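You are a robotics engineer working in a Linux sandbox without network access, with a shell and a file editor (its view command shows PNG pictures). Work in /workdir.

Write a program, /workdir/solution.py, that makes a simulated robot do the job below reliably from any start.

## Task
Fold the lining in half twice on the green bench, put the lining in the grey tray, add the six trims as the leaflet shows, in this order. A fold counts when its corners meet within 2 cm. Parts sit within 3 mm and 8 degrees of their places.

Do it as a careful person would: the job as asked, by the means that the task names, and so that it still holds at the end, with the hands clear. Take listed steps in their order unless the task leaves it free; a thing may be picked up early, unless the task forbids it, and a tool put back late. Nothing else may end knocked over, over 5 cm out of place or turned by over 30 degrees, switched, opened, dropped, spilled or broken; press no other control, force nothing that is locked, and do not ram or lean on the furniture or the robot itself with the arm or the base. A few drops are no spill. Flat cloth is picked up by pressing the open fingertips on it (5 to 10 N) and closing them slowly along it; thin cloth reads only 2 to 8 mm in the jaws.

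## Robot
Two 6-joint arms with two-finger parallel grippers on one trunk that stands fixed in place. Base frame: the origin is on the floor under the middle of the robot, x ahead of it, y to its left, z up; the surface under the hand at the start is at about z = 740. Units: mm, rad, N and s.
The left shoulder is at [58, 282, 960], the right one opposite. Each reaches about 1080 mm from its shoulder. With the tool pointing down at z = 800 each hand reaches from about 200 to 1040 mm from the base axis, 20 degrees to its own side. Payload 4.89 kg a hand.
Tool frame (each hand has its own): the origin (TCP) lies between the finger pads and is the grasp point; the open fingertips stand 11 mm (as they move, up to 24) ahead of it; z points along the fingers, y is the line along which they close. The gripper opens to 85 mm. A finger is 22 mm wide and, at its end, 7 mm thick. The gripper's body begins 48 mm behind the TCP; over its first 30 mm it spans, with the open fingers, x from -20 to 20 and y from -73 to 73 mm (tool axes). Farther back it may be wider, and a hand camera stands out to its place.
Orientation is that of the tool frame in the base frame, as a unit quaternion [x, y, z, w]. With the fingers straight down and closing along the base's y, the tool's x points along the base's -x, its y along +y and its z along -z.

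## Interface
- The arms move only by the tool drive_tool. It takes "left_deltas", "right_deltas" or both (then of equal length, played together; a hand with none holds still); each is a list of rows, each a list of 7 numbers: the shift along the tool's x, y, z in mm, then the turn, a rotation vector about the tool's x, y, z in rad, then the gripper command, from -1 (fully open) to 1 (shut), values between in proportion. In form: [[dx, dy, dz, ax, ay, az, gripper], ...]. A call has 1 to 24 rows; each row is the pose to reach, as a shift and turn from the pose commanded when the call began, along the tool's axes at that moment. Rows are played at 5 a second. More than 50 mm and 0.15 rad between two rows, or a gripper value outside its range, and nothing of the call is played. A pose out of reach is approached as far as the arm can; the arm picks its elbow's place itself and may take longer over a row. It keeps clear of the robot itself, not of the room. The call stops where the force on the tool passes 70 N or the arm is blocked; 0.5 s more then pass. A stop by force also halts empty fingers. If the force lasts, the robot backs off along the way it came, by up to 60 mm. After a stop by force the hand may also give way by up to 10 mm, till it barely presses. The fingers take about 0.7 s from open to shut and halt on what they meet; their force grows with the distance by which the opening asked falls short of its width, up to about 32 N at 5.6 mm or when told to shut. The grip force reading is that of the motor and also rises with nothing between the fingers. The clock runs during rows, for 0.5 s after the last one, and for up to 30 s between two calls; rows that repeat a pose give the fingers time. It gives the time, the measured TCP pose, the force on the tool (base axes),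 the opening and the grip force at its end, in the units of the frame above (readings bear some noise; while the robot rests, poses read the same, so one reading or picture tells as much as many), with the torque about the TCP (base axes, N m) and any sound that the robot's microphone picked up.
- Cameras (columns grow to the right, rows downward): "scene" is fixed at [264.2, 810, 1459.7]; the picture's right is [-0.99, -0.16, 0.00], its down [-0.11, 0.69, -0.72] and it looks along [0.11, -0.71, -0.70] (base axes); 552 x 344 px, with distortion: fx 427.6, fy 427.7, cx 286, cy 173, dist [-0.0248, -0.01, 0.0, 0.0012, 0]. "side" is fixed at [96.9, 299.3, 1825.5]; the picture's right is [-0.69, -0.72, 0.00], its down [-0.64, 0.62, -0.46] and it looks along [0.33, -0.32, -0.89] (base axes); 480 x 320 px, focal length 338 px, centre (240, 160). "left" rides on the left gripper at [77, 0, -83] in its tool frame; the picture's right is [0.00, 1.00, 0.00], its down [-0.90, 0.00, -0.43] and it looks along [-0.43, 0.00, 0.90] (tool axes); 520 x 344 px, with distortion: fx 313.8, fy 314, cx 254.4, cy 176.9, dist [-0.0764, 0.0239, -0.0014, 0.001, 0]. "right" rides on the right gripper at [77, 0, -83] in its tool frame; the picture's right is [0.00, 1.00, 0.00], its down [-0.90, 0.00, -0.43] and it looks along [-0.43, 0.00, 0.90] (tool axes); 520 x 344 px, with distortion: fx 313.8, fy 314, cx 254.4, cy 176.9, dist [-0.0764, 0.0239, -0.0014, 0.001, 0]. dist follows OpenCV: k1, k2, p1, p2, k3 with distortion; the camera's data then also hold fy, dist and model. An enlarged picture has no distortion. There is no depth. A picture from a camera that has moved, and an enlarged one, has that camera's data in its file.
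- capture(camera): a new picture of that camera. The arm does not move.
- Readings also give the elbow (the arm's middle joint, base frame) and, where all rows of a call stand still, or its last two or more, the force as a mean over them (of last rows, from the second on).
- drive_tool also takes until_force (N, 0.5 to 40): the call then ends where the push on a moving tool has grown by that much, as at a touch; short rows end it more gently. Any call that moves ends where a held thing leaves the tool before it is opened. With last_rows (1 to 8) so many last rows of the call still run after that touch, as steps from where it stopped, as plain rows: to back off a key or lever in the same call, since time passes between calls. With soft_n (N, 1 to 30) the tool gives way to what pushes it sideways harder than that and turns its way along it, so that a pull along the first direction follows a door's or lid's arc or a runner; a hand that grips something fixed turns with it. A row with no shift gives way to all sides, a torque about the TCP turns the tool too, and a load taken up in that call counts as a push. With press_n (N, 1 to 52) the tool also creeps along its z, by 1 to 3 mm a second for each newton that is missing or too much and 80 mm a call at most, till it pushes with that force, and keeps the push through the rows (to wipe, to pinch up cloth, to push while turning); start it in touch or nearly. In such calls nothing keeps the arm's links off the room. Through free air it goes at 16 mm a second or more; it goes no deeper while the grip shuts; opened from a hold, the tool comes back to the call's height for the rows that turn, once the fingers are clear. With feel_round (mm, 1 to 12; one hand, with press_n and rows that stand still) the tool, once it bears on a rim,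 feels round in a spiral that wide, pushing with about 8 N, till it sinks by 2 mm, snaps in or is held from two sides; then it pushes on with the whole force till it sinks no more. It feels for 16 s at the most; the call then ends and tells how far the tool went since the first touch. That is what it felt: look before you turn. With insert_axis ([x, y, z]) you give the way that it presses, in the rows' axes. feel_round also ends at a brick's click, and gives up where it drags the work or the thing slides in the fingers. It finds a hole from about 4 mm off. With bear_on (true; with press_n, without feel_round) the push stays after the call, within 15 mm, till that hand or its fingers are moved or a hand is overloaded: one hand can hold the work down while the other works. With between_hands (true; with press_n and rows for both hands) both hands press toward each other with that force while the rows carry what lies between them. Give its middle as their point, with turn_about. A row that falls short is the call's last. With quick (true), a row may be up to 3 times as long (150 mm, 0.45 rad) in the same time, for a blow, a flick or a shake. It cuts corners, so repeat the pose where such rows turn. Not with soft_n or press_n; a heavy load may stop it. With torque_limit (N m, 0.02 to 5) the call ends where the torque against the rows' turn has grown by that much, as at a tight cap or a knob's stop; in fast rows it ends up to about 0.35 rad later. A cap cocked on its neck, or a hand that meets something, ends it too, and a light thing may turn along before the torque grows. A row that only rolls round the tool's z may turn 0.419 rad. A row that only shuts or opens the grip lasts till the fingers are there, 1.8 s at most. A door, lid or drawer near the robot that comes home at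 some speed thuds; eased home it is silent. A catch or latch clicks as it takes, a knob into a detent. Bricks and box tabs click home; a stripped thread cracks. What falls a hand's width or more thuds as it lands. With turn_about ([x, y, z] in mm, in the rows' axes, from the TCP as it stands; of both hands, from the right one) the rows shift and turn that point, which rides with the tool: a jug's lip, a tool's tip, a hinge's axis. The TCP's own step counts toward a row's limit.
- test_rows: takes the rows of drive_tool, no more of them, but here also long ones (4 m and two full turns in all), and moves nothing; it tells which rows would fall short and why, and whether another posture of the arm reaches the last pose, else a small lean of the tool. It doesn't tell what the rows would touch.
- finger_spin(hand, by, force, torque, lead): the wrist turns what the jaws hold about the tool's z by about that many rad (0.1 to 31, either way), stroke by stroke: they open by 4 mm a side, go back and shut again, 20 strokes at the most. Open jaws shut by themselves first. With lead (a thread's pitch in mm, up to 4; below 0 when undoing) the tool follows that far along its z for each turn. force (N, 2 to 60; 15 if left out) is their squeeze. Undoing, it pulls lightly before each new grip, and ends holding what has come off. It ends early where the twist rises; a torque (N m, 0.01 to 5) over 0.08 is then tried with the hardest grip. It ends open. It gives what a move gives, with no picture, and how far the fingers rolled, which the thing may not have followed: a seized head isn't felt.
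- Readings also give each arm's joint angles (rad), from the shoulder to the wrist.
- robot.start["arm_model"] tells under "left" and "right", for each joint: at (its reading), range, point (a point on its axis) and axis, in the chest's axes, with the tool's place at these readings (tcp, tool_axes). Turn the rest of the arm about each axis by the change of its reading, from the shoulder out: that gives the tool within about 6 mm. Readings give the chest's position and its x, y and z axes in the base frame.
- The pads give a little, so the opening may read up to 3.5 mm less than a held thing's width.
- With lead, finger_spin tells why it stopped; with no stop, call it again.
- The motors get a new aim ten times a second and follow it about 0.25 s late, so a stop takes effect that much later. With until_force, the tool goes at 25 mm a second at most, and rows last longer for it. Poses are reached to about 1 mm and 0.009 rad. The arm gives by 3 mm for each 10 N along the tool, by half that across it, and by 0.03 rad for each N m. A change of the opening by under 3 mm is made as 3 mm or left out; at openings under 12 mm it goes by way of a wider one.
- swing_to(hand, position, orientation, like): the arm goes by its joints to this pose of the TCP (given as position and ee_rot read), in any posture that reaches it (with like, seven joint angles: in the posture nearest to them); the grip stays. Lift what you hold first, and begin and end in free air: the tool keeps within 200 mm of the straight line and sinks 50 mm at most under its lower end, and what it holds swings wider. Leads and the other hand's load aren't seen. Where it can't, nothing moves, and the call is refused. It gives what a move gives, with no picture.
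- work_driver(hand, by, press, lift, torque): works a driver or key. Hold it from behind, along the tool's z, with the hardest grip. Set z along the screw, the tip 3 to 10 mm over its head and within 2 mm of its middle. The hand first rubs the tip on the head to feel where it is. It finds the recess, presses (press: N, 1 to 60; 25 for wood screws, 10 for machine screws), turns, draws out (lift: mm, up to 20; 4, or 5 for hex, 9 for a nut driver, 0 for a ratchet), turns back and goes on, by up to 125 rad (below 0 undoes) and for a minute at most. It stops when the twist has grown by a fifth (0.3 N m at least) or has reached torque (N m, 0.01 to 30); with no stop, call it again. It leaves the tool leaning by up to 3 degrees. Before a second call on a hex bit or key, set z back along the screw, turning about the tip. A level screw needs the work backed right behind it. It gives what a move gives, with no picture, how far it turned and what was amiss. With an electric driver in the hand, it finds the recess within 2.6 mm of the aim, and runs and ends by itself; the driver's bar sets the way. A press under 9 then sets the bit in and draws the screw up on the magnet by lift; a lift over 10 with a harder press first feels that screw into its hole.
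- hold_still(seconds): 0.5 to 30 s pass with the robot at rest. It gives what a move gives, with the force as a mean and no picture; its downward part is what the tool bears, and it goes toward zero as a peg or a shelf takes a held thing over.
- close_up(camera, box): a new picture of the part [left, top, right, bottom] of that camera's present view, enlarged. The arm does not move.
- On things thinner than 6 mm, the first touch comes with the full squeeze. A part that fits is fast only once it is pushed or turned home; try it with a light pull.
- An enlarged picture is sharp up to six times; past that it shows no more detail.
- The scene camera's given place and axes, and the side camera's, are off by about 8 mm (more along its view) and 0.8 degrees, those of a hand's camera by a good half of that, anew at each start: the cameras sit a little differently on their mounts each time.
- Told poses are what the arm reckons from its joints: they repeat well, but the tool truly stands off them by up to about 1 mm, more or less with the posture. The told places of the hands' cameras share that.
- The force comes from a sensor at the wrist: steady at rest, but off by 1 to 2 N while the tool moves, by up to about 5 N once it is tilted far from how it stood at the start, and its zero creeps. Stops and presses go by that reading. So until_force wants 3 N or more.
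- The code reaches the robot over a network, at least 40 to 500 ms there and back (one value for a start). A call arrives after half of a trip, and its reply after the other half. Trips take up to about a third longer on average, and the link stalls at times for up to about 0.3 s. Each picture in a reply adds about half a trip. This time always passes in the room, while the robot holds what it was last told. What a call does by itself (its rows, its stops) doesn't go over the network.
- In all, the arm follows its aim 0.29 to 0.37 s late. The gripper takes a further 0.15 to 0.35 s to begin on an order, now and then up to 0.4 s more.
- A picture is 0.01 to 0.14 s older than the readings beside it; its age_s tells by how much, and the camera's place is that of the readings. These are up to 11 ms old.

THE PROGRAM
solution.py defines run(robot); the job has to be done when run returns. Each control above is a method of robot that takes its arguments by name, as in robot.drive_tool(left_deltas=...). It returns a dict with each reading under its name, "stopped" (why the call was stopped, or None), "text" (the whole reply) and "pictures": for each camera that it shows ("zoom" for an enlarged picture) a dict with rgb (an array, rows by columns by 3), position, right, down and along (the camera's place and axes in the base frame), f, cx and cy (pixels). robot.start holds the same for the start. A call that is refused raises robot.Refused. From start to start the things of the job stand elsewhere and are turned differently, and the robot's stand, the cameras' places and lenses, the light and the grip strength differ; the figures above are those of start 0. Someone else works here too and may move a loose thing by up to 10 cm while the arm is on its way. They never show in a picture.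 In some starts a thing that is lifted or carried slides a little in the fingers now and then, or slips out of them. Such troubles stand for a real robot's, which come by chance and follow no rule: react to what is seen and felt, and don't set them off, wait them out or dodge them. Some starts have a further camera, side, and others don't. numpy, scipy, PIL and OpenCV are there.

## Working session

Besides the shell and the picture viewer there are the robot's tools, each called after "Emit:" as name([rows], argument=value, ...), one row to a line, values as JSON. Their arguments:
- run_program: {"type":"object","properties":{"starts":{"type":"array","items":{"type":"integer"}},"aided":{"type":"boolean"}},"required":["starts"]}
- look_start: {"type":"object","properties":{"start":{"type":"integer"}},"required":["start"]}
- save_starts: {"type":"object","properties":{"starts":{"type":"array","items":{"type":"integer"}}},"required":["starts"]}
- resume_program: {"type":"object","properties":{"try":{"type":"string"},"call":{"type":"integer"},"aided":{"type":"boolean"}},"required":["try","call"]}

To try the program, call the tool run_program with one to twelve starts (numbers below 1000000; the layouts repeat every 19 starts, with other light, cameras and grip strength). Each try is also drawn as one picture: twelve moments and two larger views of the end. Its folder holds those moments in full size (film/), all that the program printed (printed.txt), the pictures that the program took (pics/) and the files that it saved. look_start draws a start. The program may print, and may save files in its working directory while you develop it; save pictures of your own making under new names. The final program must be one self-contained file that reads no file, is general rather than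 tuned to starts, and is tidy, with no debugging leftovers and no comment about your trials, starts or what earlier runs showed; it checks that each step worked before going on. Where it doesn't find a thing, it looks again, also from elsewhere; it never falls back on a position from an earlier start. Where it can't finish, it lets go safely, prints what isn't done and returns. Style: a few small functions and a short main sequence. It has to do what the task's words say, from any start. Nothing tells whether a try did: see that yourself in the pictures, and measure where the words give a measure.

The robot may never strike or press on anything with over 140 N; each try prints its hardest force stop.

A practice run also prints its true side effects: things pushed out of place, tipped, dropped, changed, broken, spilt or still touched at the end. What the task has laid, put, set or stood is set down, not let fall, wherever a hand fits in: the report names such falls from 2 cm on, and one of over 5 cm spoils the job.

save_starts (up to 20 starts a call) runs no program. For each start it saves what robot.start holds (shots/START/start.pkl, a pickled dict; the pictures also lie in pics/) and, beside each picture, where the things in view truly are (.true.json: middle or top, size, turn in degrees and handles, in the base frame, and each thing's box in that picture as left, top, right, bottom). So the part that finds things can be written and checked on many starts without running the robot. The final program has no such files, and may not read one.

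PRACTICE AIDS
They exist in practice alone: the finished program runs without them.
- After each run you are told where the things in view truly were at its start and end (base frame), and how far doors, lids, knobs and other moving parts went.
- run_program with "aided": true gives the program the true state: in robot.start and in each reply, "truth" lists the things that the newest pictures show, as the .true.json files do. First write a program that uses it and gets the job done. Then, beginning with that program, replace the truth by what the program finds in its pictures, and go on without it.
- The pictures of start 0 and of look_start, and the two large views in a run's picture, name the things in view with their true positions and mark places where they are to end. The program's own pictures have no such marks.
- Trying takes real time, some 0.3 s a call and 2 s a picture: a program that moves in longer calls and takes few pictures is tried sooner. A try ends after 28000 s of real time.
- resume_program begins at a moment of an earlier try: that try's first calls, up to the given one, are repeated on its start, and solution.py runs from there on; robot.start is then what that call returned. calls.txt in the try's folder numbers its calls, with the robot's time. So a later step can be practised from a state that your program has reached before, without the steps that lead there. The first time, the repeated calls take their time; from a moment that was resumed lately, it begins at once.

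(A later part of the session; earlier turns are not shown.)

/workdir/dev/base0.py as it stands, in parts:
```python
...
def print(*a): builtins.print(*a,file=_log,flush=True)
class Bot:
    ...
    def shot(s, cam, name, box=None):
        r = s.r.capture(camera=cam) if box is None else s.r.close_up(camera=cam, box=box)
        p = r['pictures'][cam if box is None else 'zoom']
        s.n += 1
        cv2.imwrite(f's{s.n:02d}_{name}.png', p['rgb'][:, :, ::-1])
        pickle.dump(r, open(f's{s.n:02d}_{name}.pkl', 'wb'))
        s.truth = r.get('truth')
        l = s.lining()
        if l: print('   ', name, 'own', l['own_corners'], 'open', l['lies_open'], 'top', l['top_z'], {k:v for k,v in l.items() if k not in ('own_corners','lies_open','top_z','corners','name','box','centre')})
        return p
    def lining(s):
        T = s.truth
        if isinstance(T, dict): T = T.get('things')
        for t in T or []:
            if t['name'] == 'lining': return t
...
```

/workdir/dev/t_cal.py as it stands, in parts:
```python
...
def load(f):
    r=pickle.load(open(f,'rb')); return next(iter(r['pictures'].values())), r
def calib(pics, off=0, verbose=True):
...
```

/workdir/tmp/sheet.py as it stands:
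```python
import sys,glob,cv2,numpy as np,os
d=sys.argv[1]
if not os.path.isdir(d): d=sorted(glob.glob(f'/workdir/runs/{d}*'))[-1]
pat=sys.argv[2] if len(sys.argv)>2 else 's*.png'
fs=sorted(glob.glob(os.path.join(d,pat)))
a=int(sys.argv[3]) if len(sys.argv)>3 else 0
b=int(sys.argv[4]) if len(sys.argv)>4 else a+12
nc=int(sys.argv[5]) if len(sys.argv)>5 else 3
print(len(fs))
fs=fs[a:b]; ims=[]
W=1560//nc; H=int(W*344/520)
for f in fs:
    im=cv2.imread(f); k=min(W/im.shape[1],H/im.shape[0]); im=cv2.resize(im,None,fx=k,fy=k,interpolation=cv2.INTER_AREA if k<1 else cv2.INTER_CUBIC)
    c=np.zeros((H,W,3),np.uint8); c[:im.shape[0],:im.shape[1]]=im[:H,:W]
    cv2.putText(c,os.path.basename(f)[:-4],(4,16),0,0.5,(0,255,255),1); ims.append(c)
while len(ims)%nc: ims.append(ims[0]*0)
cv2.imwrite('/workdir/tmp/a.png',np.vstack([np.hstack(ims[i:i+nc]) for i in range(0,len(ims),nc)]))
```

View /workdir/tmp/a.png

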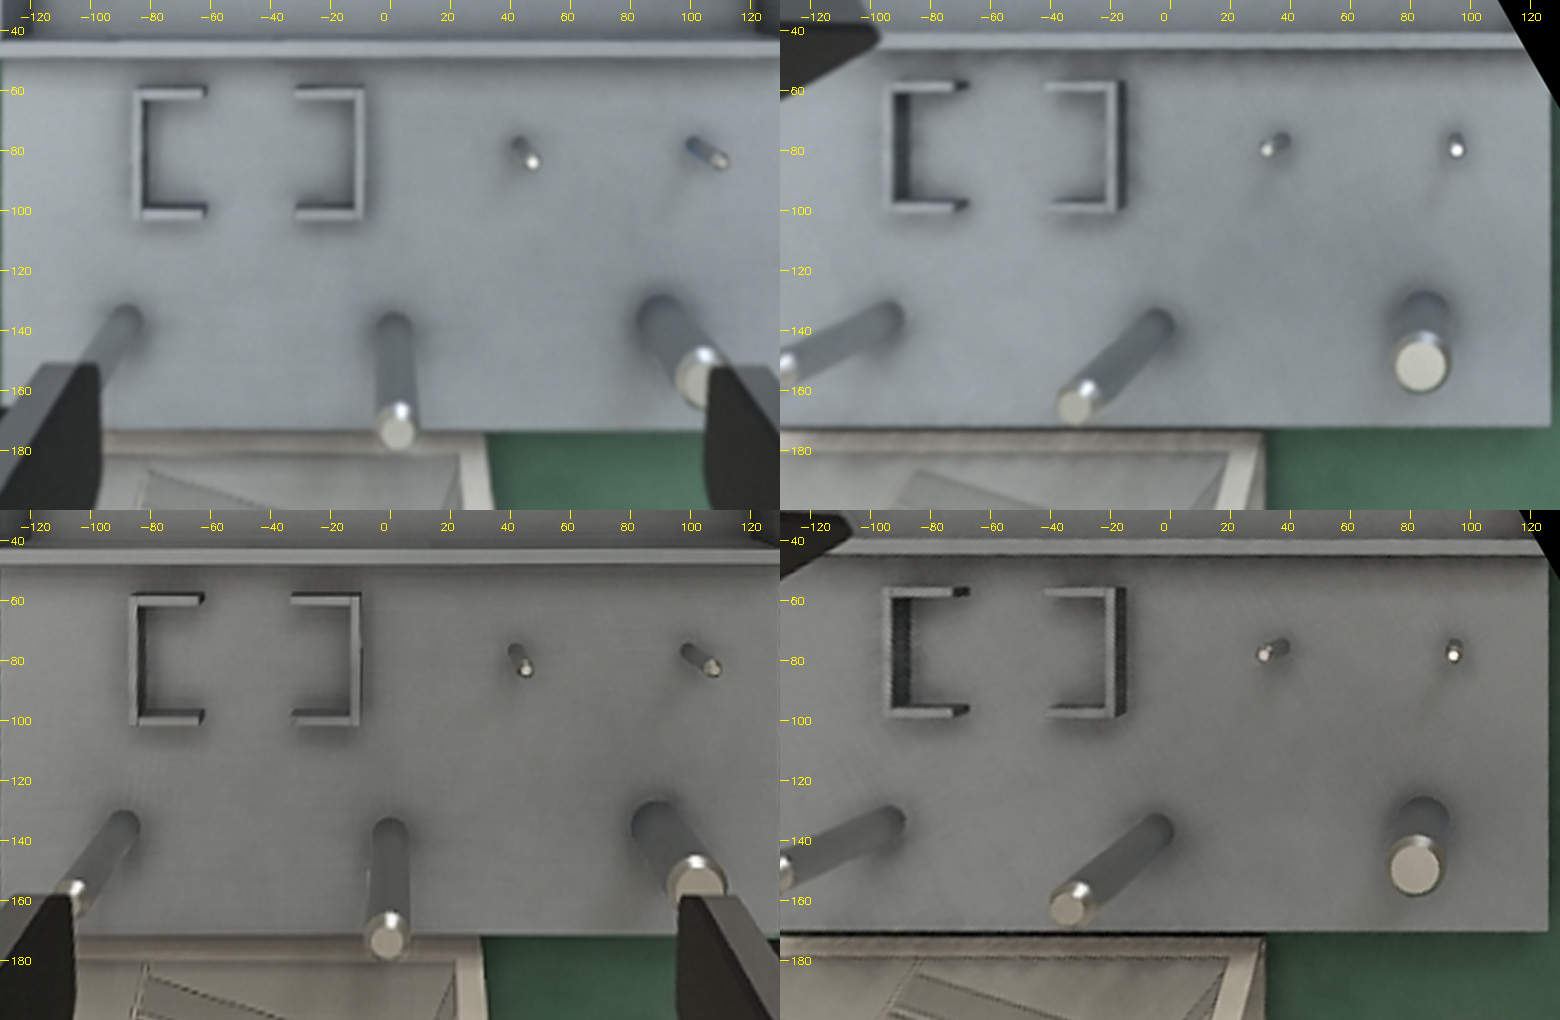

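```bash
cd /workdir; cat > dev/p1_core.py <<'E'
"""Spreads the lining, folds it twice, lays it in the tray and adds the six trims.

Lengths are in mm, in the base frame. Everything is found with the two hand cameras.
"""
import cv2
import numpy as np
from scipy import ndimage
from scipy.optimize import least_squares
from scipy.spatial.transform import Rotation

HANDS = ('left', 'right')
SHOULDER = {'left': np.array([60., 420.]), 'right': np.array([60., -420.])}
REACH = 880.            # from a shoulder's axis, with the tool pointing down
BENCH = 740.
TRAVEL = 1080.          # tool height that clears everything on the bench
OPEN = 85.
CAMERA_AT = np.array([77., 0., -83.])
CAMERA_AXIS = np.array([-0.4305, 0., 0.9026])
CAMERA_TILT = 25.5


class Failed(Exception):
    """A step could not be done."""


# ---------------------------------------------------------------- geometry

def unit(v):
    return np.asarray(v, float) / np.linalg.norm(v)


def at(xy, z):
    return np.array([xy[0], xy[1], z], float)


def heading(v):
    return np.degrees(np.arctan2(v[1], v[0]))


def bearing(degrees):
    return np.array([np.cos(np.radians(degrees)), np.sin(np.radians(degrees))])


def half_turn(degrees, around=0.):
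    """The angle, give or take half turns, that lies nearest to `around`."""
    return (degrees - around + 90) % 180 - 90 + around


def tool(yaw=0., lean=0.):
    """Tool axes: fingers down, leaning away from the camera's side by `lean`, turned by `yaw`."""
    return Rotation.from_euler('yz', [180 - lean, yaw], degrees=True).as_matrix()


# ---------------------------------------------------------------- cameras

class View:
    """A picture with its camera; `fix` corrects the camera's place on its mount."""

    def __init__(self, picture, fix=np.zeros(6)):
        told = np.array([picture['right'], picture['down'], picture['along']]).T
        self.picture, self.rgb = picture, picture['rgb']
        self.place = picture['position'] + told @ fix[:3]
        self.axes = told @ Rotation.from_rotvec(fix[3:]).as_matrix()
        self.lens = np.array([[picture['f'], 0, picture['cx']],
                              [0, picture.get('fy', picture['f']), picture['cy']], [0, 0, 1]])
        self.dist = np.array(picture.get('dist', np.zeros(5)), float)

    def rays(self, pixels):
        flat = cv2.undistortPoints(np.reshape(pixels, (-1, 1, 2)).astype(float), self.lens, self.dist)[:, 0]
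        rays = np.c_[flat, np.ones(len(flat))] @ self.axes.T
        return rays / np.linalg.norm(rays, axis=1, keepdims=True)

    def points(self, pixels, z):
        rays = self.rays(pixels)
        return self.place + rays * (z - self.place[2]) / rays[:, 2:]

    def pixels(self, points):
        seen = (np.asarray(points, float) - self.place) @ self.axes
        depth = np.maximum(seen[..., 2], 1.)
        x, y = seen[..., 0] / depth, seen[..., 1] / depth
        k1, k2, p1, p2, k3 = self.dist
        r2 = np.minimum(x * x + y * y, 2.)
        gain = 1 + r2 * (k1 + r2 * (k2 + r2 * k3))
        bent = np.stack([x * gain + 2 * p1 * x * y + p2 * (r2 + 2 * x * x),
                         y * gain + 2 * p2 * x * y + p1 * (r2 + 2 * y * y)], -1)
        return bent * np.diag(self.lens)[:2] + self.lens[:2, 2]

    def plan(self, origin, size, z, cell=1.):
        """The picture laid on the level z: rows run along x and columns along y from `origin`."""
        x, y = np.meshgrid(*(o + np.arange(0, s, cell) for o, s in zip(origin, size)), indexing='ij')
        uv = self.pixels(np.stack([x, y, np.full_like(x, z)], -1)).astype(np.float32)
        return cv2.remap(self.rgb, uv[..., 0], uv[..., 1], cv2.INTER_CUBIC)


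def feature_tracks(pictures):
    """Rows of (track, picture, column, row) for the features that three pictures or more share."""
    beside_fingers = np.full(pictures[0]['rgb'].shape[:2], 255, np.uint8)
    beside_fingers[215:, :165] = beside_fingers[215:, 345:] = 0
    sift = cv2.SIFT_create(contrastThreshold=0.02, enable_precise_upscale=True)
    found = [sift.detectAndCompute(cv2.cvtColor(p['rgb'], cv2.COLOR_RGB2GRAY), beside_fingers) for p in pictures]
    tracks = {}
    for i, (spots, marks) in enumerate(found):
        for j, (other_spots, other_marks) in enumerate(found):
            if i != j and min(len(spots), len(other_spots)) > 2:
                for best, second in cv2.BFMatcher().knnMatch(marks, other_marks, 2):
                    if best.distance < 0.75 * second.distance:
                        track = tracks.setdefault((i, best.queryIdx), [(i, *spots[best.queryIdx].pt)])
                        track.append((j, *other_spots[best.trainIdx].pt))
    return np.array([(n, *sight) for n, track in enumerate(tracks.values()) if len(track) > 2 for sight in track])


def mount_error(pictures):
    """The shift and turn of a hand camera that make the rays to shared features meet."""
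    scale = np.array([5, 5, 5, .01, .01, .01])

    def misses(x, sights):
        track = sights[:, 0].astype(int)
        rays, places = np.zeros((2, len(sights), 3))
        for j in np.unique(sights[:, 1]).astype(int):
            view, mine = View(pictures[j], x * scale), sights[:, 1] == j
            rays[mine], places[mine] = view.rays(sights[mine, 2:]), view.place
        across = np.eye(3) - rays[:, :, None] * rays[:, None]
        a, b = np.zeros((track.max() + 1, 3, 3)) + 1e-9 * np.eye(3), np.zeros((track.max() + 1, 3, 1))
        np.add.at(a, track, across)
        np.add.at(b, track, across @ places[:, :, None])
        towards = np.linalg.solve(a, b)[track, :, 0] - places
        return pictures[0]['f'] * np.cross(rays, towards / np.linalg.norm(towards, axis=1, keepdims=True))

    sights, x = feature_tracks(pictures), np.zeros(6)
    for gate in (12, 3, 1.2):
        if len(sights) < 100:
            return None
        kept = sights[~np.isin(sights[:, 0], sights[np.linalg.norm(misses(x, sights), axis=1) > gate, 0])]
        if len(kept) < 100:
            return None
        x = least_squares(lambda v: np.r_[misses(v, kept).ravel(), v], x, loss='soft_l1', f_scale=gate / 4).x
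    return x * scale


# ---------------------------------------------------------------- motion

class Rig:
    """The robot, moved by poses in the base frame."""

    def __init__(self, robot):
        self.robot, self.state = robot, robot.start
        self.opening = {hand: OPEN for hand in HANDS}
        self.fix = {hand: np.zeros(6) for hand in HANDS}

    def place(self, hand):
        return np.array(self.state[hand + '_position'], float)

    def axes(self, hand):
        return Rotation.from_quat(self.state[hand + '_ee_rot']).as_matrix()

    def gap(self, hand):
        return self.state[hand + '_finger_gap']

    def force(self, hand):
        return np.array(self.state[hand + '_wrist_force'], float)

    def drive(self, rows, **options):
        """Plays rows of (shift, turn, opening in mm) for each hand; tells why it stopped, if it did."""
        deltas = {hand + '_deltas': [[*map(float, row[:6]), float(np.clip(1 - 2 * row[6] / OPEN, -1, 1))] for row in r]
                  for hand, r in rows.items()}
        self.state = self.robot.drive_tool(**deltas, **options)
        self.opening.update({hand: r[-1][6] for hand, r in rows.items()})
        return self.state['stopped']

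    def follow(self, paths, step=48., **options):
        """Moves each hand through its list of (place, axes), in time with the other."""
        poses = {hand: [(self.place(hand), self.axes(hand))] for hand in paths}
        for goals in zip(*paths.values()):
            legs = {}
            for hand, (place, axes) in zip(paths, goals):
                start, turned = poses[hand][-1]
                turn = np.zeros(3) if axes is None else Rotation.from_matrix(turned.T @ axes).as_rotvec()
                legs[hand] = start, turned, place - start, turn
            count = int(max(max(np.linalg.norm(shift) / step, np.linalg.norm(turn) / 0.14)
                            for _, _, shift, turn in legs.values())) + 1
            for hand, (start, turned, shift, turn) in legs.items():
                poses[hand] += [(start + shift * k, turned @ Rotation.from_rotvec(turn * k).as_matrix())
                                for k in np.arange(1, count + 1) / count]
        for first in range(0, len(poses[hand]) - 1, 24):
            rows = {}
            for hand, track in poses.items():
                origin, frame = track[first]
                rows[hand] = [[*frame.T @ (place - origin), *Rotation.from_matrix(frame.T @ axes).as_rotvec(),
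                               self.opening[hand]] for place, axes in track[first + 1:first + 25]]
            if self.drive(rows, **options):
                break
        return self.state['stopped']

    def go(self, hand, place, axes=None, **options):
        return self.follow({hand: [(place, axes)]}, **options)

    def grip(self, hands, *openings, **options):
        return self.drive({hand: [[0] * 6 + [opening] for opening in openings] for hand in hands}, **options)

    def wait(self, seconds=0.5):
        self.state = self.robot.hold_still(seconds=seconds)

    def look(self, hand, box=None):
        if box is None:
            return View(self.robot.capture(camera=hand)['pictures'][hand], self.fix[hand])
        return View(self.robot.close_up(camera=hand, box=box)['pictures']['zoom'], self.fix[hand])

    def look_at(self, hand, target, distance, yaw=0., slant=0.):
        """A picture of `target` from that far; the camera's axis is `slant` off the vertical."""
        axes = tool(yaw, slant - CAMERA_TILT)
        self.opening[hand] = OPEN
        self.go(hand, target - axes @ (CAMERA_AXIS * distance + CAMERA_AT), axes)
        self.wait()
        return self.look(hand)
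E
cat > dev/p2_clothsee.py <<'E'


# ---------------------------------------------------------------- seeing the lining

SIDE = 300.             # of the square lining
MAP_ORIGIN, MAP_SIZE = np.array([100., -950.]), np.array([800., 1400.])


def hsv(rgb, blur=1.):
    return np.moveaxis(cv2.cvtColor(cv2.GaussianBlur(rgb, (0, 0), blur), cv2.COLOR_RGB2HSV).astype(float), -1, 0)


def largest(mask):
    labels, count = ndimage.label(mask)
    return labels == 1 + np.argmax(np.bincount(labels.ravel())[1:]) if count else mask


def is_lining(rgb):
    hue, saturation, value = hsv(rgb)
    return (hue > 17) & (hue < 36) & (saturation > 150) & (value > 35)


def is_bench(rgb):
    hue, saturation, value = hsv(rgb)
    return (hue > 45) & (hue < 100) & (saturation > 35) & (value > 15)


class Lining:
    """The lining's outline and corners, from a picture taken above it."""

    def __init__(self, view, z=BENCH + 2):
        self.view, self.plan = view, view.plan(MAP_ORIGIN, MAP_SIZE, z)
        core = largest(ndimage.binary_opening(is_lining(self.plan), iterations=2))
        self.area, self.whole = 0., False
        if core.sum() < 4000:
            return
        red, green, _ = np.moveaxis(cv2.GaussianBlur(self.plan.astype(np.float32), (0, 0), 1.), -1, 0)
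        warmth = red - green
        near = ndimage.distance_transform_edt(~core)
        level = (np.median(warmth[core]) + np.median(warmth[(near > 5) & (near < 12)])) / 2
        self.mask = ndimage.binary_fill_holes(largest((warmth > level) & (near < 15)))
        outline = max(cv2.findContours(self.mask.astype(np.uint8), cv2.RETR_EXTERNAL, cv2.CHAIN_APPROX_NONE)[0], key=len)
        outline = ndimage.gaussian_filter1d(outline[:, 0, ::-1] + MAP_ORIGIN, 1.5, axis=0, mode='wrap')
        run = np.r_[0, np.cumsum(np.linalg.norm(np.diff(outline, axis=0), axis=1))]
        self.outline = np.stack([np.interp(np.arange(run[-1]), run, c) for c in outline.T], -1)
        self.area = float(self.mask.sum())
        self.centre = np.array(ndimage.center_of_mass(self.mask)) + MAP_ORIGIN
        self.shade = np.log(cv2.GaussianBlur(red + green, (0, 0), 1.5) + 1)
        self.whole = np.mean(self.plan[(near > 4) & (near < 8)].max(1) == 0) < 0.002

    def corners(self):
        """The outline's tips, the likeliest true corner first."""
        ahead, behind = (np.roll(self.outline, k, 0) - self.outline for k in (-16, 16))
        angle = np.degrees(np.arctan2(ahead[:, 0] * behind[:, 1] - ahead[:, 1] * behind[:, 0],
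                                      np.sum(ahead * behind, 1))) % 360
        tips = np.flatnonzero((angle == ndimage.minimum_filter1d(angle, 31, mode='wrap')) & (angle < 140))
        return sorted((Corner(self, i) for i in tips), key=lambda corner: corner.doubt)


class Corner:
    """A tip of the outline: its place, its two edges, and how unlike a flat corner it is."""

    def __init__(self, lining, index):
        outline, self.index = lining.outline, index
        arms = [outline[(index + way * np.arange(5, 45)) % len(outline)] for way in (1, -1)]
        self.edges = [unit(arm[15:25].mean(0) - arm[:10].mean(0)) for arm in arms]
        self.place = outline[index]
        self.angle = np.degrees(np.arccos(np.clip(self.edges[0] @ self.edges[1], -1, 1)))
        normals = [np.array([-edge[1], edge[0]]) for edge in self.edges]
        self.bend = max(np.abs((arm - arm[:25].mean(0)) @ n).max() for arm, n in zip(arms, normals))
        self.blunt = max(abs((self.place - arm[:25].mean(0)) @ n) for arm, n in zip(arms, normals))
        u, v = np.meshgrid(np.arange(6, 40, 2.), np.arange(6, 40, 2.))
        inside = self.place + u.reshape(-1, 1) * self.edges[0] + v.reshape(-1, 1) * self.edges[1]
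        self.uneven = np.std(ndimage.map_coordinates(lining.shade, (inside - MAP_ORIGIN).T, order=1, mode='nearest'))
        self.doubt = np.linalg.norm([(self.angle - 88) / 15, self.bend / 5, self.blunt / 3, self.uneven / 0.04])
E
cat > dev/t_corn.py <<'E'
import glob,pickle,sys
exec(open('dev/p1_core.py').read()+open('dev/p2_clothsee.py').read())
ims=[]
for f in sorted(glob.glob('runs/00[56]*/s0[45]_top.pkl')+glob.glob('runs/006*/s02_top.pkl'))[:20]:
    r=pickle.load(open(f,'rb')); v=View(r['pictures']['right']); L=Lining(v)
    own=np.array([t for t in r['truth'] if t['name']=='lining'][0]['own_corners'])
    im=L.plan[:,:,::-1].copy(); P=lambda p:tuple(int(x) for x in (p[:2]-MAP_ORIGIN)[::-1])
    for p in L.outline[::3]: im[P(p)[::-1]]=(255,255,255)
    for o in own: cv2.circle(im,P(o),5,(255,0,255) if o[2]<743 else (255,0,0),1)
    for c in L.corners():
        for e in c.edges: cv2.line(im,P(c.place),P(c.place+20*e),(0,0,255),1)
        cv2.putText(im,f'{c.doubt:.1f}',P(c.place+[-6,4]),0,.5,(255,255,255))
    a,b=(L.centre-MAP_ORIGIN).astype(int); im=np.pad(im,((200,200),(200,200),(0,0)))[a+10:a+390,b-20:b+420]
    ims.append(cv2.resize(im,(312,270),interpolation=cv2.INTER_AREA))
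while len(ims)%5: ims.append(ims[0]*0)
cv2.imwrite('tmp/a.png',np.vstack([np.hstack(ims[i:i+5]) for i in range(0,len(ims),5)]))
print(tool(0,0).round(2), tool(0,-25.5)@CAMERA_AXIS)
E
python3 dev/t_corn.py
```

```text
[[-1.  0.  0.]
 [ 0.  1.  0.]
 [-0.  0. -1.]] [-1.63510666e-05  0.00000000e+00 -1.00000850e+00]
```

View /workdir/tmp/a.png

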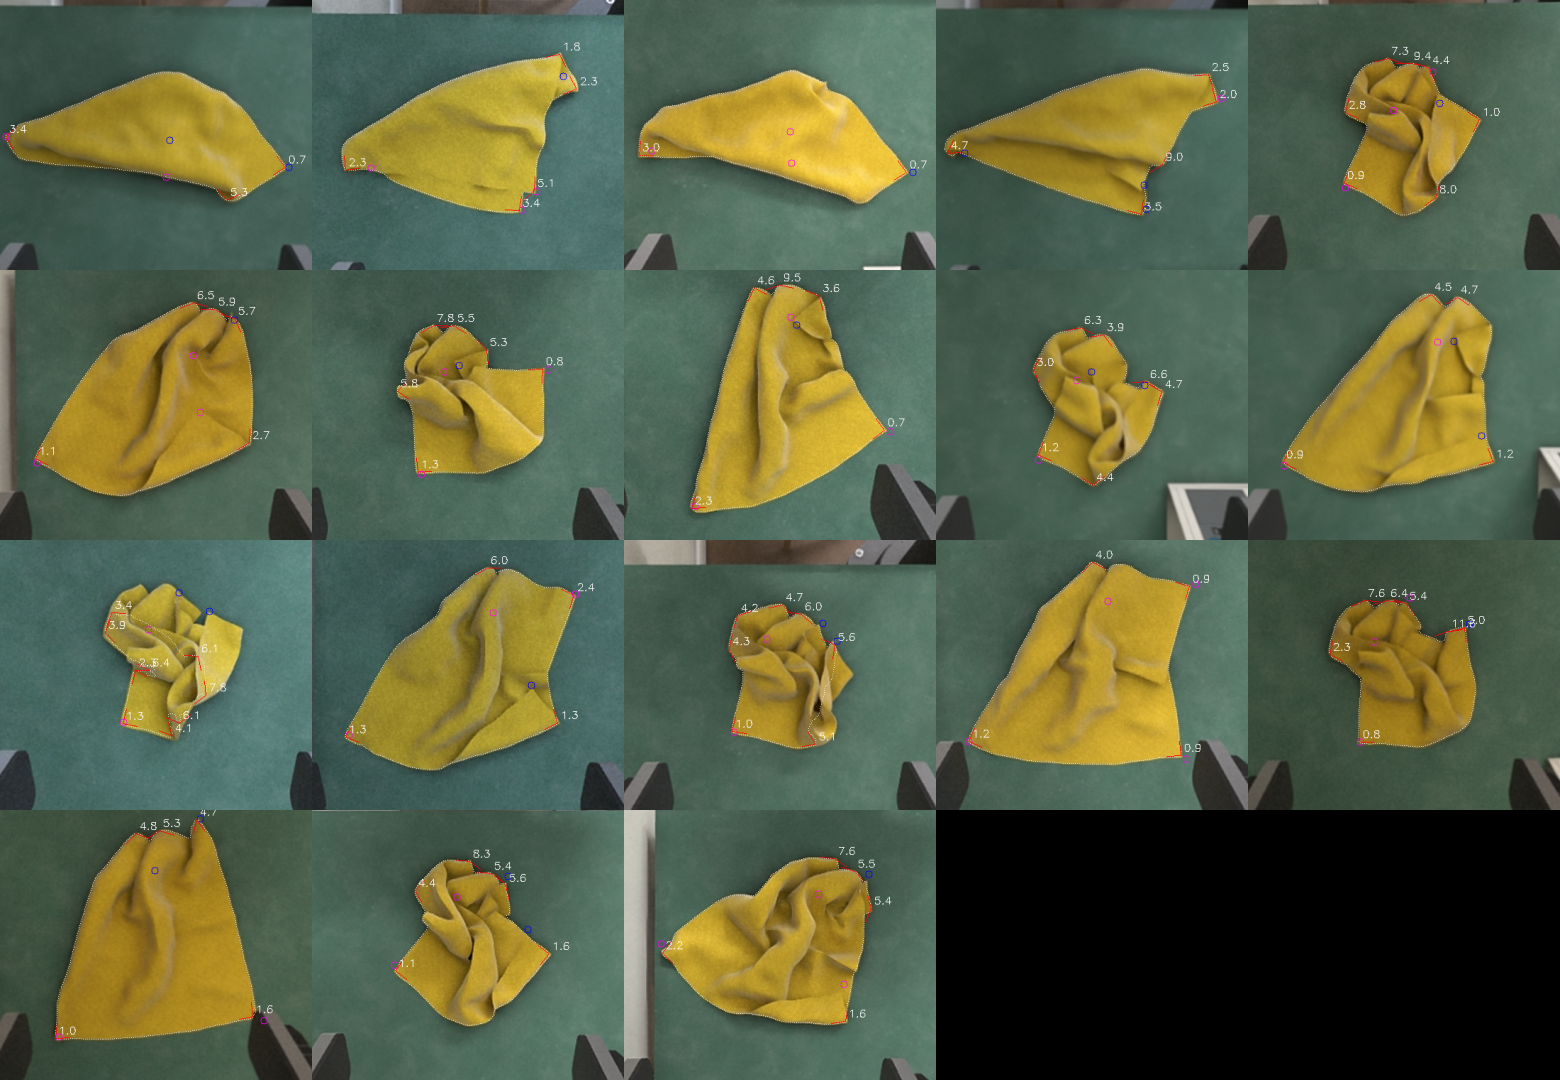

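```bash
cd /workdir; cat > dev/e5.py <<'E'
def run(robot):
    rig = Rig(robot)
    rig.follow({'left': [([450, 420, 1100], tool())], 'right': [([450, -420, 1100], tool())]})
    out = open('log.txt', 'w')
    def test(hand, p, R):
        o, F = rig.place(hand), rig.axes(hand)
        rows = [[*map(float, F.T @ (np.array(q) - o)), *map(float, Rotation.from_matrix(F.T @ R).as_rotvec()), 0.] for q in ([450, o[1], 1000], p)]
        try: return robot.test_rows(**{hand + '_deltas': rows})
        except robot.Refused as e: return {'text': 'REF ' + str(e)}
    print(test('right', [240, -420, 765], tool()), file=out)
    print(test('right', [440, -420, 765], tool()), file=out)
    for hand, y in (('right', -420), ('left', 392)):
        for yaw, lean in [(0, 0), (90, 0), (-90, 0), (170, 0), (0, -20), (0, 20)]:
            for x in (240, 260, 280, 300, 330, 360):
                print(hand, yaw, lean, x, test(hand, [x, y, 765], tool(yaw, lean))['text'][:150].replace('\n', ' '), file=out)
    for x in (200, 230, 260):
        print('high', x, test('right', [x, -420, 1090], tool())['text'][:150], file=out)
    for p in ([400, -380, 765], [400, -420, 765], [200, -100, 1100], [550, -330, 765]):
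        print('left', p, test('left', p, tool())['text'][:150], file=out)
    out.close()
E
cat dev/p1_core.py dev/e5.py > solution.py
```

```text
(no output)
```

Emit:
run_program(starts=[6])

```text
start 6: the program ran to its end; ended at 14 s after 82 calls; force stops 0; side effects: none; picture: runs/008_start6/film.png
truly, at the start (base frame, mm): lining middle [458.0, -534.0, 754.0], its own corners [[429.0, -572.0, 741.0], [367.0, -522.0, 742.0], [404.0, -438.0, 749.0], [570.0, -592.0, 741.0]], 33% lying open; green bench top [620.0, 25.0, 740.0], turned 90.0 degrees; grey tray top [360.0, 70.0, 746.0], turned -90.0 degrees; small webbing roll middle [564.0, 312.0, 761.0], turned 98.0 degrees; small thread cone middle [442.0, 431.0, 759.0], turned -173.0 degrees; zip tape roll middle [418.0, 240.0, 764.0], turned -80.0 degrees; wound bobbin middle [317.0, 251.0, 755.0], turned -170.0 degrees; wound bobbin middle [321.0, 328.0, 755.0], turned 23.0 degrees; strap buckle middle [245.0, 306.0, 752.0], turned -90.0 degrees; tray leaflet middle [690.0, -110.0, 873.0], turned -90.0 degrees; grey tray middle [420.0, 70.0, 774.0], turned -90.0 degrees; trims board middle [415.0, 290.0, 747.0], turned -90.0 degrees; roll of pouch cloth middle [854.0, -500.0, 782.0], turned -180.0 degrees
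truly, at the end (base frame, mm): lining middle [458.0, -534.0, 754.0], its own corners [[429.0, -572.0, 741.0], [367.0, -522.0, 742.0], [404.0, -438.0, 749.0], [570.0, -592.0, 741.0]], 33% lying open; green bench top [620.0, 25.0, 740.0], turned 90.0 degrees; grey tray top [360.0, 70.0, 746.0], turned -90.0 degrees; small webbing roll middle [564.0, 312.0, 761.0], turned 98.0 degrees; small thread cone middle [442.0, 431.0, 759.0], turned -173.0 degrees; zip tape roll middle [418.0, 240.0, 764.0], turned -80.0 degrees; wound bobbin middle [317.0, 251.0, 755.0], turned -170.0 degrees; wound bobbin middle [321.0, 328.0, 755.0], turned 23.0 degrees; strap buckle middle [245.0, 306.0, 752.0], turned -90.0 degrees; trims board middle [415.0, 290.0, 747.0], turned -90.0 degrees
```

```bash
cd /workdir; head -2 runs/008*/log.txt | cut -c1-500; tail -n +3 runs/008*/log.txt | cut -c1-110 | grep -v "all rows\|All rows" | head -70
```

```text
{'stopped': None, 'text': "right hand would fall short: row 2 (row 2: the arm would meet the robot's body; short by 91.0 mm and 0.0 rad; no clear posture reaches the last pose from here; it does with the tool turned by [-0.192, 0.192, 0.0] rad about the base axes)", 'right hand would fall short': "row 2 (row 2: the arm would meet the robot's body; short by 91.0 mm and 0.0 rad; no clear posture reaches the last pose from here; it does with the tool turned by [-0.192, 0.192, 0.0] rad about the bas
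{'stopped': None, 'text': 'every row is in reach', 'every row is in reach': '', 'pictures': {}}
right 0 0 240 right hand would fall short: row 2 (row 2: the arm would meet the robot's body; short by 91.0 mm
right 0 0 260 right hand would fall short: row 2 (row 2: the arm would meet the robot's body; short by 77.0 mm
right 0 0 280 right hand would fall short: row 2 (row 2: the arm would meet the robot's body; short by 61.0 mm
right 0 0 300 right hand would fall short: row 2 (row 2: the arm would meet the robot's body; short by 42.0 mm
right 0 0 330 right hand would fall short: row 2 (row 2: the arm would meet the robot's body; short by 7.0 mm 
right 0 0 360 every row is in reach
right 90 0 240 right hand would fall short: row 2 (row 2: the arm would meet the robot's body; short by 91.0 m
right 90 0 260 right hand would fall short: row 2 (row 2: the arm would meet the robot's body; short by 77.0 m
right 90 0 280 right hand would fall short: row 2 (row 2: the arm would meet the robot's body; short by 61.0 m
right 90 0 300 right hand would fall short: row 2 (row 2: the arm would meet the robot's body; short by 42.0 m
right 90 0 330 right hand would fall short: row 2 (row 2: the arm would meet the robot's body; short by 7.0 mm
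right 90 0 360 every row is in reach
right -90 0 240 right hand would fall short: row 2 (row 2: the arm would meet the robot's body; short by 91.0 
right -90 0 260 right hand would fall short: row 2 (row 2: the arm would meet the robot's body; short by 77.0 
right -90 0 280 right hand would fall short: row 2 (row 2: the arm would meet the robot's body; short by 61.0 
right -90 0 300 right hand would fall short: row 2 (row 2: the arm would meet the robot's body; short by 42.0 
right -90 0 330 right hand would fall short: row 2 (row 2: the arm would meet the robot's body; short by 7.0 m
right -90 0 360 every row is in reach
right 170 0 240 right hand would fall short: row 1, 2 (row 1: joint 6 at its end (1 is at the shoulder); short
right 170 0 260 right hand would fall short: row 1, 2 (row 1: joint 6 at its end (1 is at the shoulder); short
right 170 0 280 right hand would fall short: row 1, 2 (row 1: joint 6 at its end (1 is at the shoulder); short
right 170 0 300 right hand would fall short: row 1, 2 (row 1: joint 6 at its end (1 is at the shoulder); short
right 170 0 330 right hand would fall short: row 1, 2 (row 1: joint 6 at its end (1 is at the shoulder); short
right 170 0 360 right hand would fall short: row 1, 2 (row 1: joint 6 at its end (1 is at the shoulder); short
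right 0 -20 240 right hand would fall short: row 2 (row 2: the arm would meet the robot's body; short by 8.0 m
right 0 -20 260 every row is in reach
right 0 -20 280 every row is in reach
right 0 -20 300 every row is in reach
right 0 -20 330 every row is in reach
right 0 -20 360 every row is in reach
right 0 20 240 right hand would fall short: row 2 (row 2: the arm would meet the robot's body; short by 176.0 
right 0 20 260 right hand would fall short: row 2 (row 2: the arm would meet the robot's body; short by 163.0 
right 0 20 280 right hand would fall short: row 2 (row 2: the arm would meet the robot's body; short by 151.0 
right 0 20 300 right hand would fall short: row 2 (row 2: the arm would meet the robot's body; short by 138.0 
right 0 20 330 right hand would fall short: row 2 (row 2: the arm would meet the robot's body; short by 118.0 
right 0 20 360 right hand would fall short: row 2 (row 2: the arm would meet the robot's body; short by 96.0 m
left 0 0 240 left hand would fall short: row 2 (row 2: the arm would meet the robot's body; short by 92.0 mm a
left 0 0 260 left hand would fall short: row 2 (row 2: the arm would meet the robot's body; short by 77.0 mm a
left 0 0 280 left hand would fall short: row 2 (row 2: the arm would meet the robot's body; short by 61.0 mm a
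left 0 0 300 left hand would fall short: row 2 (row 2: the arm would meet the robot's body; short by 42.0 mm a
left 0 0 330 left hand would fall short: row 2 (row 2: the arm would meet the robot's body; short by 4.0 mm an
left 0 0 360 every row is in reach
left 90 0 240 left hand would fall short: row 2 (row 2: the arm would meet the robot's body; short by 92.0 mm 
left 90 0 260 left hand would fall short: row 2 (row 2: the arm would meet the robot's body; short by 77.0 mm 
left 90 0 280 left hand would fall short: row 2 (row 2: the arm would meet the robot's body; short by 61.0 mm 
left 90 0 300 left hand would fall short: row 2 (row 2: the arm would meet the robot's body; short by 42.0 mm 
left 90 0 330 left hand would fall short: row 2 (row 2: the arm would meet the robot's body; short by 4.0 mm a
left 90 0 360 every row is in reach
left -90 0 240 left hand would fall short: row 2 (row 2: the arm would meet the robot's body; short by 92.0 mm
left -90 0 260 left hand would fall short: row 2 (row 2: the arm would meet the robot's body; short by 77.0 mm
left -90 0 280 left hand would fall short: row 2 (row 2: the arm would meet the robot's body; short by 61.0 mm
left -90 0 300 left hand would fall short: row 2 (row 2: the arm would meet the robot's body; short by 42.0 mm
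left -90 0 330 left hand would fall short: row 2 (row 2: the arm would meet the robot's body; short by 4.0 mm 
left -90 0 360 every row is in reach
left 170 0 240 left hand would fall short: row 2 (row 2: the arm would meet the robot's body; short by 92.0 mm
left 170 0 260 left hand would fall short: row 2 (row 2: the arm would meet the robot's body; short by 77.0 mm
left 170 0 280 left hand would fall short: row 2 (row 2: the arm would meet the robot's body; short by 61.0 mm
left 170 0 300 left hand would fall short: row 2 (row 2: the arm would meet the robot's body; short by 42.0 mm
left 170 0 330 left hand would fall short: row 2 (row 2: the arm would meet the robot's body; short by 4.0 mm 
left 170 0 360 every row is in reach
left 0 -20 240 left hand would fall short: row 2 (row 2: the arm would meet the robot's body; short by 6.0 mm 
left 0 -20 260 every row is in reach
left 0 -20 280 every row is in reach
left 0 -20 300 every row is in reach
left 0 -20 330 every row is in reach
left 0 -20 360 every row is in reach
left 0 20 240 left hand would fall short: row 2 (row 2: the arm would meet the robot's body; short by 178.0 mm
left 0 20 260 left hand would fall short: row 2 (row 2: the arm would meet the robot's body; short by 165.0 mm
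left 0 20 280 left hand would fall short: row 2 (row 2: the arm would meet the robot's body; short by 153.0 mm
left 0 20 300 left hand would fall short: row 2 (row 2: the arm would meet the robot's body; short by 140.0 mm
```

```bash
cd /workdir; tail -n 7 runs/008*/log.txt | cut -c1-140; grep "left 0 -20" runs/008*/log.txt | cut -c1-60 | head -3
```

```text
high 200 right hand would fall short: row 2 (row 2: the arm would meet the robot's body; short by 19.0 mm and 0.0 rad; no clear posture reac
high 230 every row is in reach
high 260 every row is in reach
left [400, -380, 765] every row is in reach
left [400, -420, 765] every row is in reach
left [200, -100, 1100] every row is in reach
left [550, -330, 765] every row is in reach
left 0 -20 240 left hand would fall short: row 2 (row 2: the
left 0 -20 260 every row is in reach
left 0 -20 280 every row is in reach
```

```bash
cd /workdir; python3 - <<'E'
s=open('dev/p2_clothsee.py').read()
a=s.index("        red, green, _ = np.moveaxis"); b=s.index("        outline = max(cv2")
s=s[:a]+'''        soft = cv2.GaussianBlur(self.plan.astype(np.float32), (0, 0), 1.)
        near = ndimage.distance_transform_edt(~core)
        rim = 0.4 * np.median(soft[core], 0) + 0.6 * np.median(soft[(near > 5) & (near < 12)], 0)
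        self.mask = ndimage.binary_fill_holes(largest((warmth(soft) > warmth(rim)) & (near < 15)))
'''+s[b:]
s=s.replace("np.log(cv2.GaussianBlur(red + green, (0, 0), 1.5) + 1)","np.log(soft[..., :2].sum(-1) + 1)")
s=s.replace("def is_bench(rgb):",'''def warmth(rgb):
    return (rgb[..., 0] - rgb[..., 2]) / (rgb[..., 0] + rgb[..., 2] + 5)


def is_bench(rgb):''')
s=s.replace("(saturation > 150)","(saturation > 140)")
open('dev/p2_clothsee.py','w').write(s)
E
cat > dev/p3_spread.py <<'E'


# ---------------------------------------------------------------- the survey

PARK = {'left': np.array([450., 380., TRAVEL]), 'right': np.array([450., -420., TRAVEL])}
SURVEY = [([480, -60, BENCH], 540, 0, 0), ([630, -40, 800], 450, 0, 10), ([600, 40, 800], 420, 60, 30),
          ([630, -40, 800], 380, 0, 45), ([600, -100, 800], 420, -60, 30), ([520, 80, 780], 430, 0, 25)]


def park(rig, *hands):
    """Straight up, then out of the way."""
    rig.follow({hand: [(at(rig.place(hand), max(rig.place(hand)[2], TRAVEL)), None), (PARK[hand], tool())]
                for hand in hands})


class Bench:
    """Where the bench is bare (or under the lining), and the site on it for folding."""

    def __init__(self, views):
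        plans = [view.plan(MAP_ORIGIN, MAP_SIZE, BENCH, 4.) for view in views]
        bare = np.any([ndimage.binary_opening(is_bench(plan) | is_lining(plan)) for plan in plans], 0)
        bare = ndimage.binary_fill_holes(largest(ndimage.binary_closing(bare, iterations=2)))
        self.clearance = 4 * ndimage.distance_transform_edt(bare)
        for depth in range(360, 300, -8):
            fits = np.argwhere(ndimage.minimum_filter(bare, (depth // 4, 100), mode='constant')) * 4 + MAP_ORIGIN
            fits = fits[(fits[:, 1] > -450) & (fits[:, 1] < 0)]
            if len(fits):
                self.site = fits[fits[:, 1] > fits[:, 1].max() - 10].mean(0)
                return
        raise Failed('there is no room on the bench to spread the lining')

    def room(self, xy):
        return ndimage.map_coordinates(self.clearance, (np.reshape(xy, (-1, 2)) - MAP_ORIGIN).T / 4, order=1)


def survey(rig):
    """Finds how each hand's camera really sits, from its pictures of the leaflet and the tray."""
    park(rig, *HANDS)
    views = []
    for hand in HANDS:
        pictures = []
        for shift in (0, -80, 80):
            pictures += [rig.look_at(hand, np.add(target, [0, shift, 0]), *how).picture for target, *how in SURVEY]
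            fix = mount_error(pictures)
            if fix is not None:
                break
        else:
            raise Failed(f'the {hand} camera could not be calibrated')
        rig.fix[hand] = fix
        views += [View(picture, fix) for picture in pictures]
        if hand == 'right':
            views += [rig.look_at(hand, at([x, -500], BENCH), 540) for x in (620, 470)]
        else:
            park(rig, hand)
    return Bench(views)


# ---------------------------------------------------------------- handling cloth

PINCH = 55.             # opening of the fingers as they are pressed on the cloth
SHUT_ON_BENCH = BENCH + 25


def lean_out(hand, place, yaw):
    """Tool axes that keep the wrist off the robot where the place is near the hand's shoulder."""
    out = np.asarray(place[:2]) - SHOULDER[hand]
    short = np.interp(place[2], [850, 1090], [295, 180]) - np.linalg.norm(out)
    tilt = np.arcsin(np.clip(short / 242, 0, 0.6))
    return Rotation.from_rotvec(tilt * unit([-out[1], out[0], 0])).as_matrix() @ tool(yaw)


def reaches(hand, xy):
    return 285 < np.linalg.norm(xy - SHOULDER[hand]) < REACH


def find_lining(rig, guess):
    """Looks from above until the whole lining is in the middle of the picture."""
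    for hand in HANDS:
        if rig.place(hand)[2] < TRAVEL - 5:
            rig.go(hand, at(rig.place(hand), TRAVEL))
    if rig.place('left')[1] < 250:
        park(rig, 'left')
    elsewhere = [np.array(xy, float) for xy in ([450, -450], [450, -100], [600, -600], [450, 150])]
    for _ in range(8):
        lining = Lining(rig.look_at('right', at(guess + [70, 0], BENCH), 520))
        if lining.area and lining.whole and np.linalg.norm(lining.centre - guess) < 60:
            return lining
        if not lining.area and not elsewhere:
            break
        guess = lining.centre if lining.area else elsewhere.pop(0)
    raise Failed('the lining was not found')


def pinch(rig, grasps, opening=PINCH):
    """Presses the open fingertips on the cloth and closes them; grasps are (xy, axes) by hand."""
    rig.opening.update({hand: opening for hand in grasps})
    rig.follow({hand: [(at(xy, 900), axes), (at(xy, BENCH + 28), axes)] for hand, (xy, axes) in grasps.items()})
    rig.grip(grasps, *[opening] * 5, press_n=7)
    rig.grip(grasps, *np.linspace(opening, 0, 10), 0, 0, 0, press_n=7)
    rig.grip(grasps, 0, 0)
    return all(rig.gap(hand) > 0.8 for hand in grasps)


def let_go(rig, hands, opening=50.):
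    rig.grip(hands, *np.linspace(5, opening, 6), opening, opening)
    rig.follow({hand: [(rig.place(hand) + [0, 0, 80], None)] for hand in hands}, step=25)


def corner_grasp(corner, towards, inset=-4.):
    """One finger just off the corner, the other on the edge that runs best `towards`."""
    along, other = sorted(corner.edges, key=lambda edge: -edge @ towards)
    inward = unit(other - (other @ along) * along)
    return corner.place + along * (PINCH / 2 + inset) + inward * 13, tool(half_turn(heading(along) - 90))


def drag(rig, corner, goal, inset):
    """The right hand draws a corner along the bench."""
    xy, axes = corner_grasp(corner, np.array([0., 1.]) * np.sign(sum(corner.edges)[1]), inset)
    if pinch(rig, {'right': (xy, axes)}):
        end = xy + goal - corner.place
        rig.follow({'right': [(at(xy, BENCH + 45), None), (at(end, BENCH + 45), None), (at(end, BENCH + 28), None)]},
                   step=25)
    let_go(rig, ['right'])


def outward_goal(bench, corner):
    """A place to draw a corner to: away from the heap, as far as there is room."""
    away = heading(-sum(corner.edges))
    best, best_worth = corner.place, 0
    for turn in range(-80, 81, 10):
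        for length in range(60, 210, 20):
            way = corner.place + np.outer(np.arange(40, length + 1, 20), bearing(away + turn))
            if bench.room(way).min() < 60 or not reaches('right', way[-1]):
                break
            worth = length * np.cos(np.radians(turn) * 0.7)
            if worth > best_worth and bench.room(way[-1])[0] > 85:
                best, best_worth = way[-1], worth
    return best


def neighbours(lining, corners):
    """Pairs (cost, left, right) of corners that seem to be the ends of one edge, the best first."""
    pairs = []
    for a in corners:
        for b in corners:
            across = a.place - b.place
            run = abs(a.index - b.index)
            run = min(run, len(lining.outline) - run)
            if across[1] > 0 and 215 < np.linalg.norm(across) < SIDE + 35 and run < SIDE + 75:
                cost = a.doubt + b.doubt + abs(np.linalg.norm(across) - SIDE) / 40 + abs(heading(across) - 90) / 60
                pairs.append((cost, a, b))
    return sorted(pairs, key=lambda pair: pair[0])


def lay_out(rig, bench, left, right, inset):
    """Takes two corners, lets the lining hang taut between them and lays it on the site."""
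    across = unit(left.place - right.place)
    grasps = {'left': corner_grasp(left, -across, inset), 'right': corner_grasp(right, across, inset)}
    rig.follow({hand: [(at(xy, TRAVEL), axes)] for hand, (xy, axes) in grasps.items()})
    if not pinch(rig, grasps):
        return let_go(rig, HANDS)
    width = min(np.linalg.norm(grasps['left'][0] - grasps['right'][0]), SIDE - 80)
    start, high = bench.site - [SIDE / 2 - 20, 0], BENCH + SIDE + 50
    sides = {'left': np.array([0., 1.]), 'right': np.array([0., -1.])}
    rig.follow({hand: [(at(grasps[hand][0], 900), None), (at(start + [60, 0] + sides[hand] * width / 2, high), tool())]
                for hand in HANDS}, step=30)
    rig.follow({hand: [(at(start + [60, 0] + sides[hand] * (SIDE / 2 + 10), high), None)] for hand in HANDS},
               step=5, until_force=3)
    width = rig.place('left')[1] - rig.place('right')[1] - 10
    end = bench.site + [SIDE / 2 - 18, 0]
    way = [(start - [20, 0], high), (start, high - 45), (end - [50, 0], BENCH + 60), (end, BENCH + 30)]
    for part in (way[:1], way[1:]):
        rig.wait(1.5)
        rig.follow({hand: [(at(xy + sides[hand] * width / 2, z), None) for xy, z in part] for hand in HANDS}, step=20)
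    let_go(rig, HANDS)


def is_flat(lining):
    (_, _), size, _ = cv2.minAreaRect(lining.outline.astype(np.float32))
    return min(size) > 0.96 * SIDE and lining.area > 0.955 * size[0] * size[1] and \
        sum(corner.doubt < 2.5 for corner in lining.corners()) == 4


def spread_lining(rig, bench):
    """Draws out corners and lays the lining down by two of them until it lies flat on the site."""
    guess = np.array([400., -500.])
    for attempt in range(16):
        lining = find_lining(rig, guess)
        guess, inset = lining.centre, (-4., 2., -8.)[attempt % 3]
        if is_flat(lining) and np.linalg.norm(lining.centre - bench.site) < 35:
            return lining
        corners = [c for c in lining.corners() if bench.room(c.place)[0] > 15]
        pairs = [pair for pair in neighbours(lining, corners) if pair[0] < 7 and reaches('right', pair[2].place)]
        if pairs and reaches('left', pairs[0][1].place) and abs(heading(pairs[0][1].place - pairs[0][2].place) - 90) < 55:
            lay_out(rig, bench, *pairs[0][1:], inset)
            guess = bench.site
        elif pairs and reaches('right', pairs[0][1].place):
            drag(rig, pairs[0][1], bench.site + [80, 110], inset)
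            guess = bench.site - [0, 30]
        else:
            corner = next(c for c in corners if reaches('right', c.place))
            drag(rig, corner, outward_goal(bench, corner), inset)
    raise Failed('the lining could not be spread')
E
cat > dev/dbg.py <<'E'


import pickle, time, functools, os
np.set_printoptions(precision=1, suppress=True, linewidth=200)
_log = open('log.txt', 'a'); _t0 = time.time(); _n = [0]; _calls = [0]; _rig = [None]
def log(*a): print(*a, file=_log, flush=True)
def truth(name, state=None):
    return [t for t in (state or _last[0]).get('truth') or [] if t['name'] == name]
_last = [{}]
def st(rig, hands=HANDS):
    return ' '.join(f"{h[0]}{rig.place(h)} F{rig.force(h)} g{rig.gap(h)}/{rig.state[h + '_grip_force']}" for h in hands)
class _Robot:
    def __init__(s, r): s._r = r; s.start = r.start; s.Refused = r.Refused
    def __getattr__(s, k):
        def f(**kw):
            _calls[0] += 1
            r = getattr(s._r, k)(**kw)
            if r.get('truth'): _last[0] = r
            if k in ('capture', 'close_up'):
                _n[0] += 1
                cam = kw['camera']
                pickle.dump({'r': r, 'fix': _rig[0].fix.get(cam) if _rig[0] else None, 'hand': cam}, open(f's{_n[0]:03d}_{cam[0]}.pkl', 'wb'))
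                cv2.imwrite(f's{_n[0]:03d}_{cam[0]}.png', next(iter(r['pictures'].values()))['rgb'][:, :, ::-1])
            elif k != 'test_rows':
                extra = [l for l in r['text'].split('\n') if not any(w in l for w in ('_position', '_ee_rot', '_force', '_torque', '_gap', 'joint', 'elbow', 'chest', 'clock'))]
                if r.get('stopped') or extra: log(f"    !call {_calls[0]} {k} {[(a, b) for a, b in kw.items() if 'deltas' not in a]} stopped={r.get('stopped')} {extra}")
            return r
        return f
_init = Rig.__init__
def _rinit(s, robot):
    _init(s, _Robot(robot)); _rig[0] = s
Rig.__init__ = _rinit
def _short(a):
    if isinstance(a, (Rig, Bench)): return ''
    if isinstance(a, Corner): return f'C{a.place} d{a.doubt:.1f}'
    if isinstance(a, Lining):
        t = truth('lining')
        return f"L area {a.area / 9e4:.2f} c{a.centre} {[_short(c) for c in a.corners()[:4]]}" + (f" TRUE {[[int(x) for x in c] for c in t[0]['own_corners']]} open {t[0]['lies_open']}" if t else '')
    if isinstance(a, dict): return str({k: _short(v) for k, v in a.items()})
    if isinstance(a, (tuple, list)): return '(' + ' '.join(_short(v) for v in a) + ')'
    if isinstance(a, np.ndarray) and a.size > 6: return ''
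    if isinstance(a, float): return f'{a:.1f}'
    if hasattr(a, '__dict__'): return type(a).__name__ + str({k: _short(v) for k, v in a.__dict__.items() if isinstance(v, (float, int, str, np.ndarray)) and np.size(v) < 7})
    return str(a)
def trace(*names, state=()):
    for name in names + tuple(state):
        def wrap(f, name=name):
            def g(*a, **k):
                c = _calls[0]
                try: r = f(*a, **k)
                except Failed as e: log(f'{name} FAILED {e}'); raise
                rig = _rig[0]
                log(f"[{c}-{_calls[0]} s{_n[0]} t{rig.state['clock']:.0f} r{time.time() - _t0:.0f}] {name} {' '.join(_short(x) for x in a)} {_short(k) if k else ''} -> {_short(r) if r is not None else ''}", st(rig) if name in state else '')
                return r
            return g
        if name in globals(): globals()[name] = wrap(globals()[name])
def keep(rig, bench, **more):
    pickle.dump(dict(fix=rig.fix, bench=bench.__dict__, **more), open('keep.pkl', 'wb'))
def restore(rig, run):
    import glob
    k = pickle.load(open(glob.glob(f'/workdir/runs/{run}/keep.pkl')[0], 'rb'))
    rig.fix = k['fix']; b = Bench.__new__(Bench); b.__dict__.update(k['bench'])
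    for h in HANDS: rig.opening[h] = 0. if rig.state[h + '_grip_force'] > 8 else rig.gap(h)
    return b
E
cat > dev/e6.py <<'E'
trace('find_lining', 'drag', 'lay_out', 'survey', state=('pinch', 'let_go'))
def run(robot):
    rig = Rig(robot)
    bench = survey(rig); keep(rig, bench)
    log(bench.site, {h: rig.fix[h] * [1, 1, 1, 57, 57, 57] for h in HANDS})
    spread_lining(rig, bench)
E
cat > dev/mk <<'E'
#!/bin/bash
cd /workdir; cat dev/p[0-9]_*.py dev/dbg.py dev/$1.py > solution.py; python3 -m py_compile solution.py; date
E
chmod +x dev/mk; sed -i 's/for attempt in range(16)/for attempt in range(7)/' dev/p3_spread.py; dev/mk e6; python3 dev/t_corn.py
```

```text
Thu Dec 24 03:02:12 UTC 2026
[[-1.  0.  0.]
 [ 0.  1.  0.]
 [-0.  0. -1.]] [-1.63510666e-05  0.00000000e+00 -1.00000850e+00]
```

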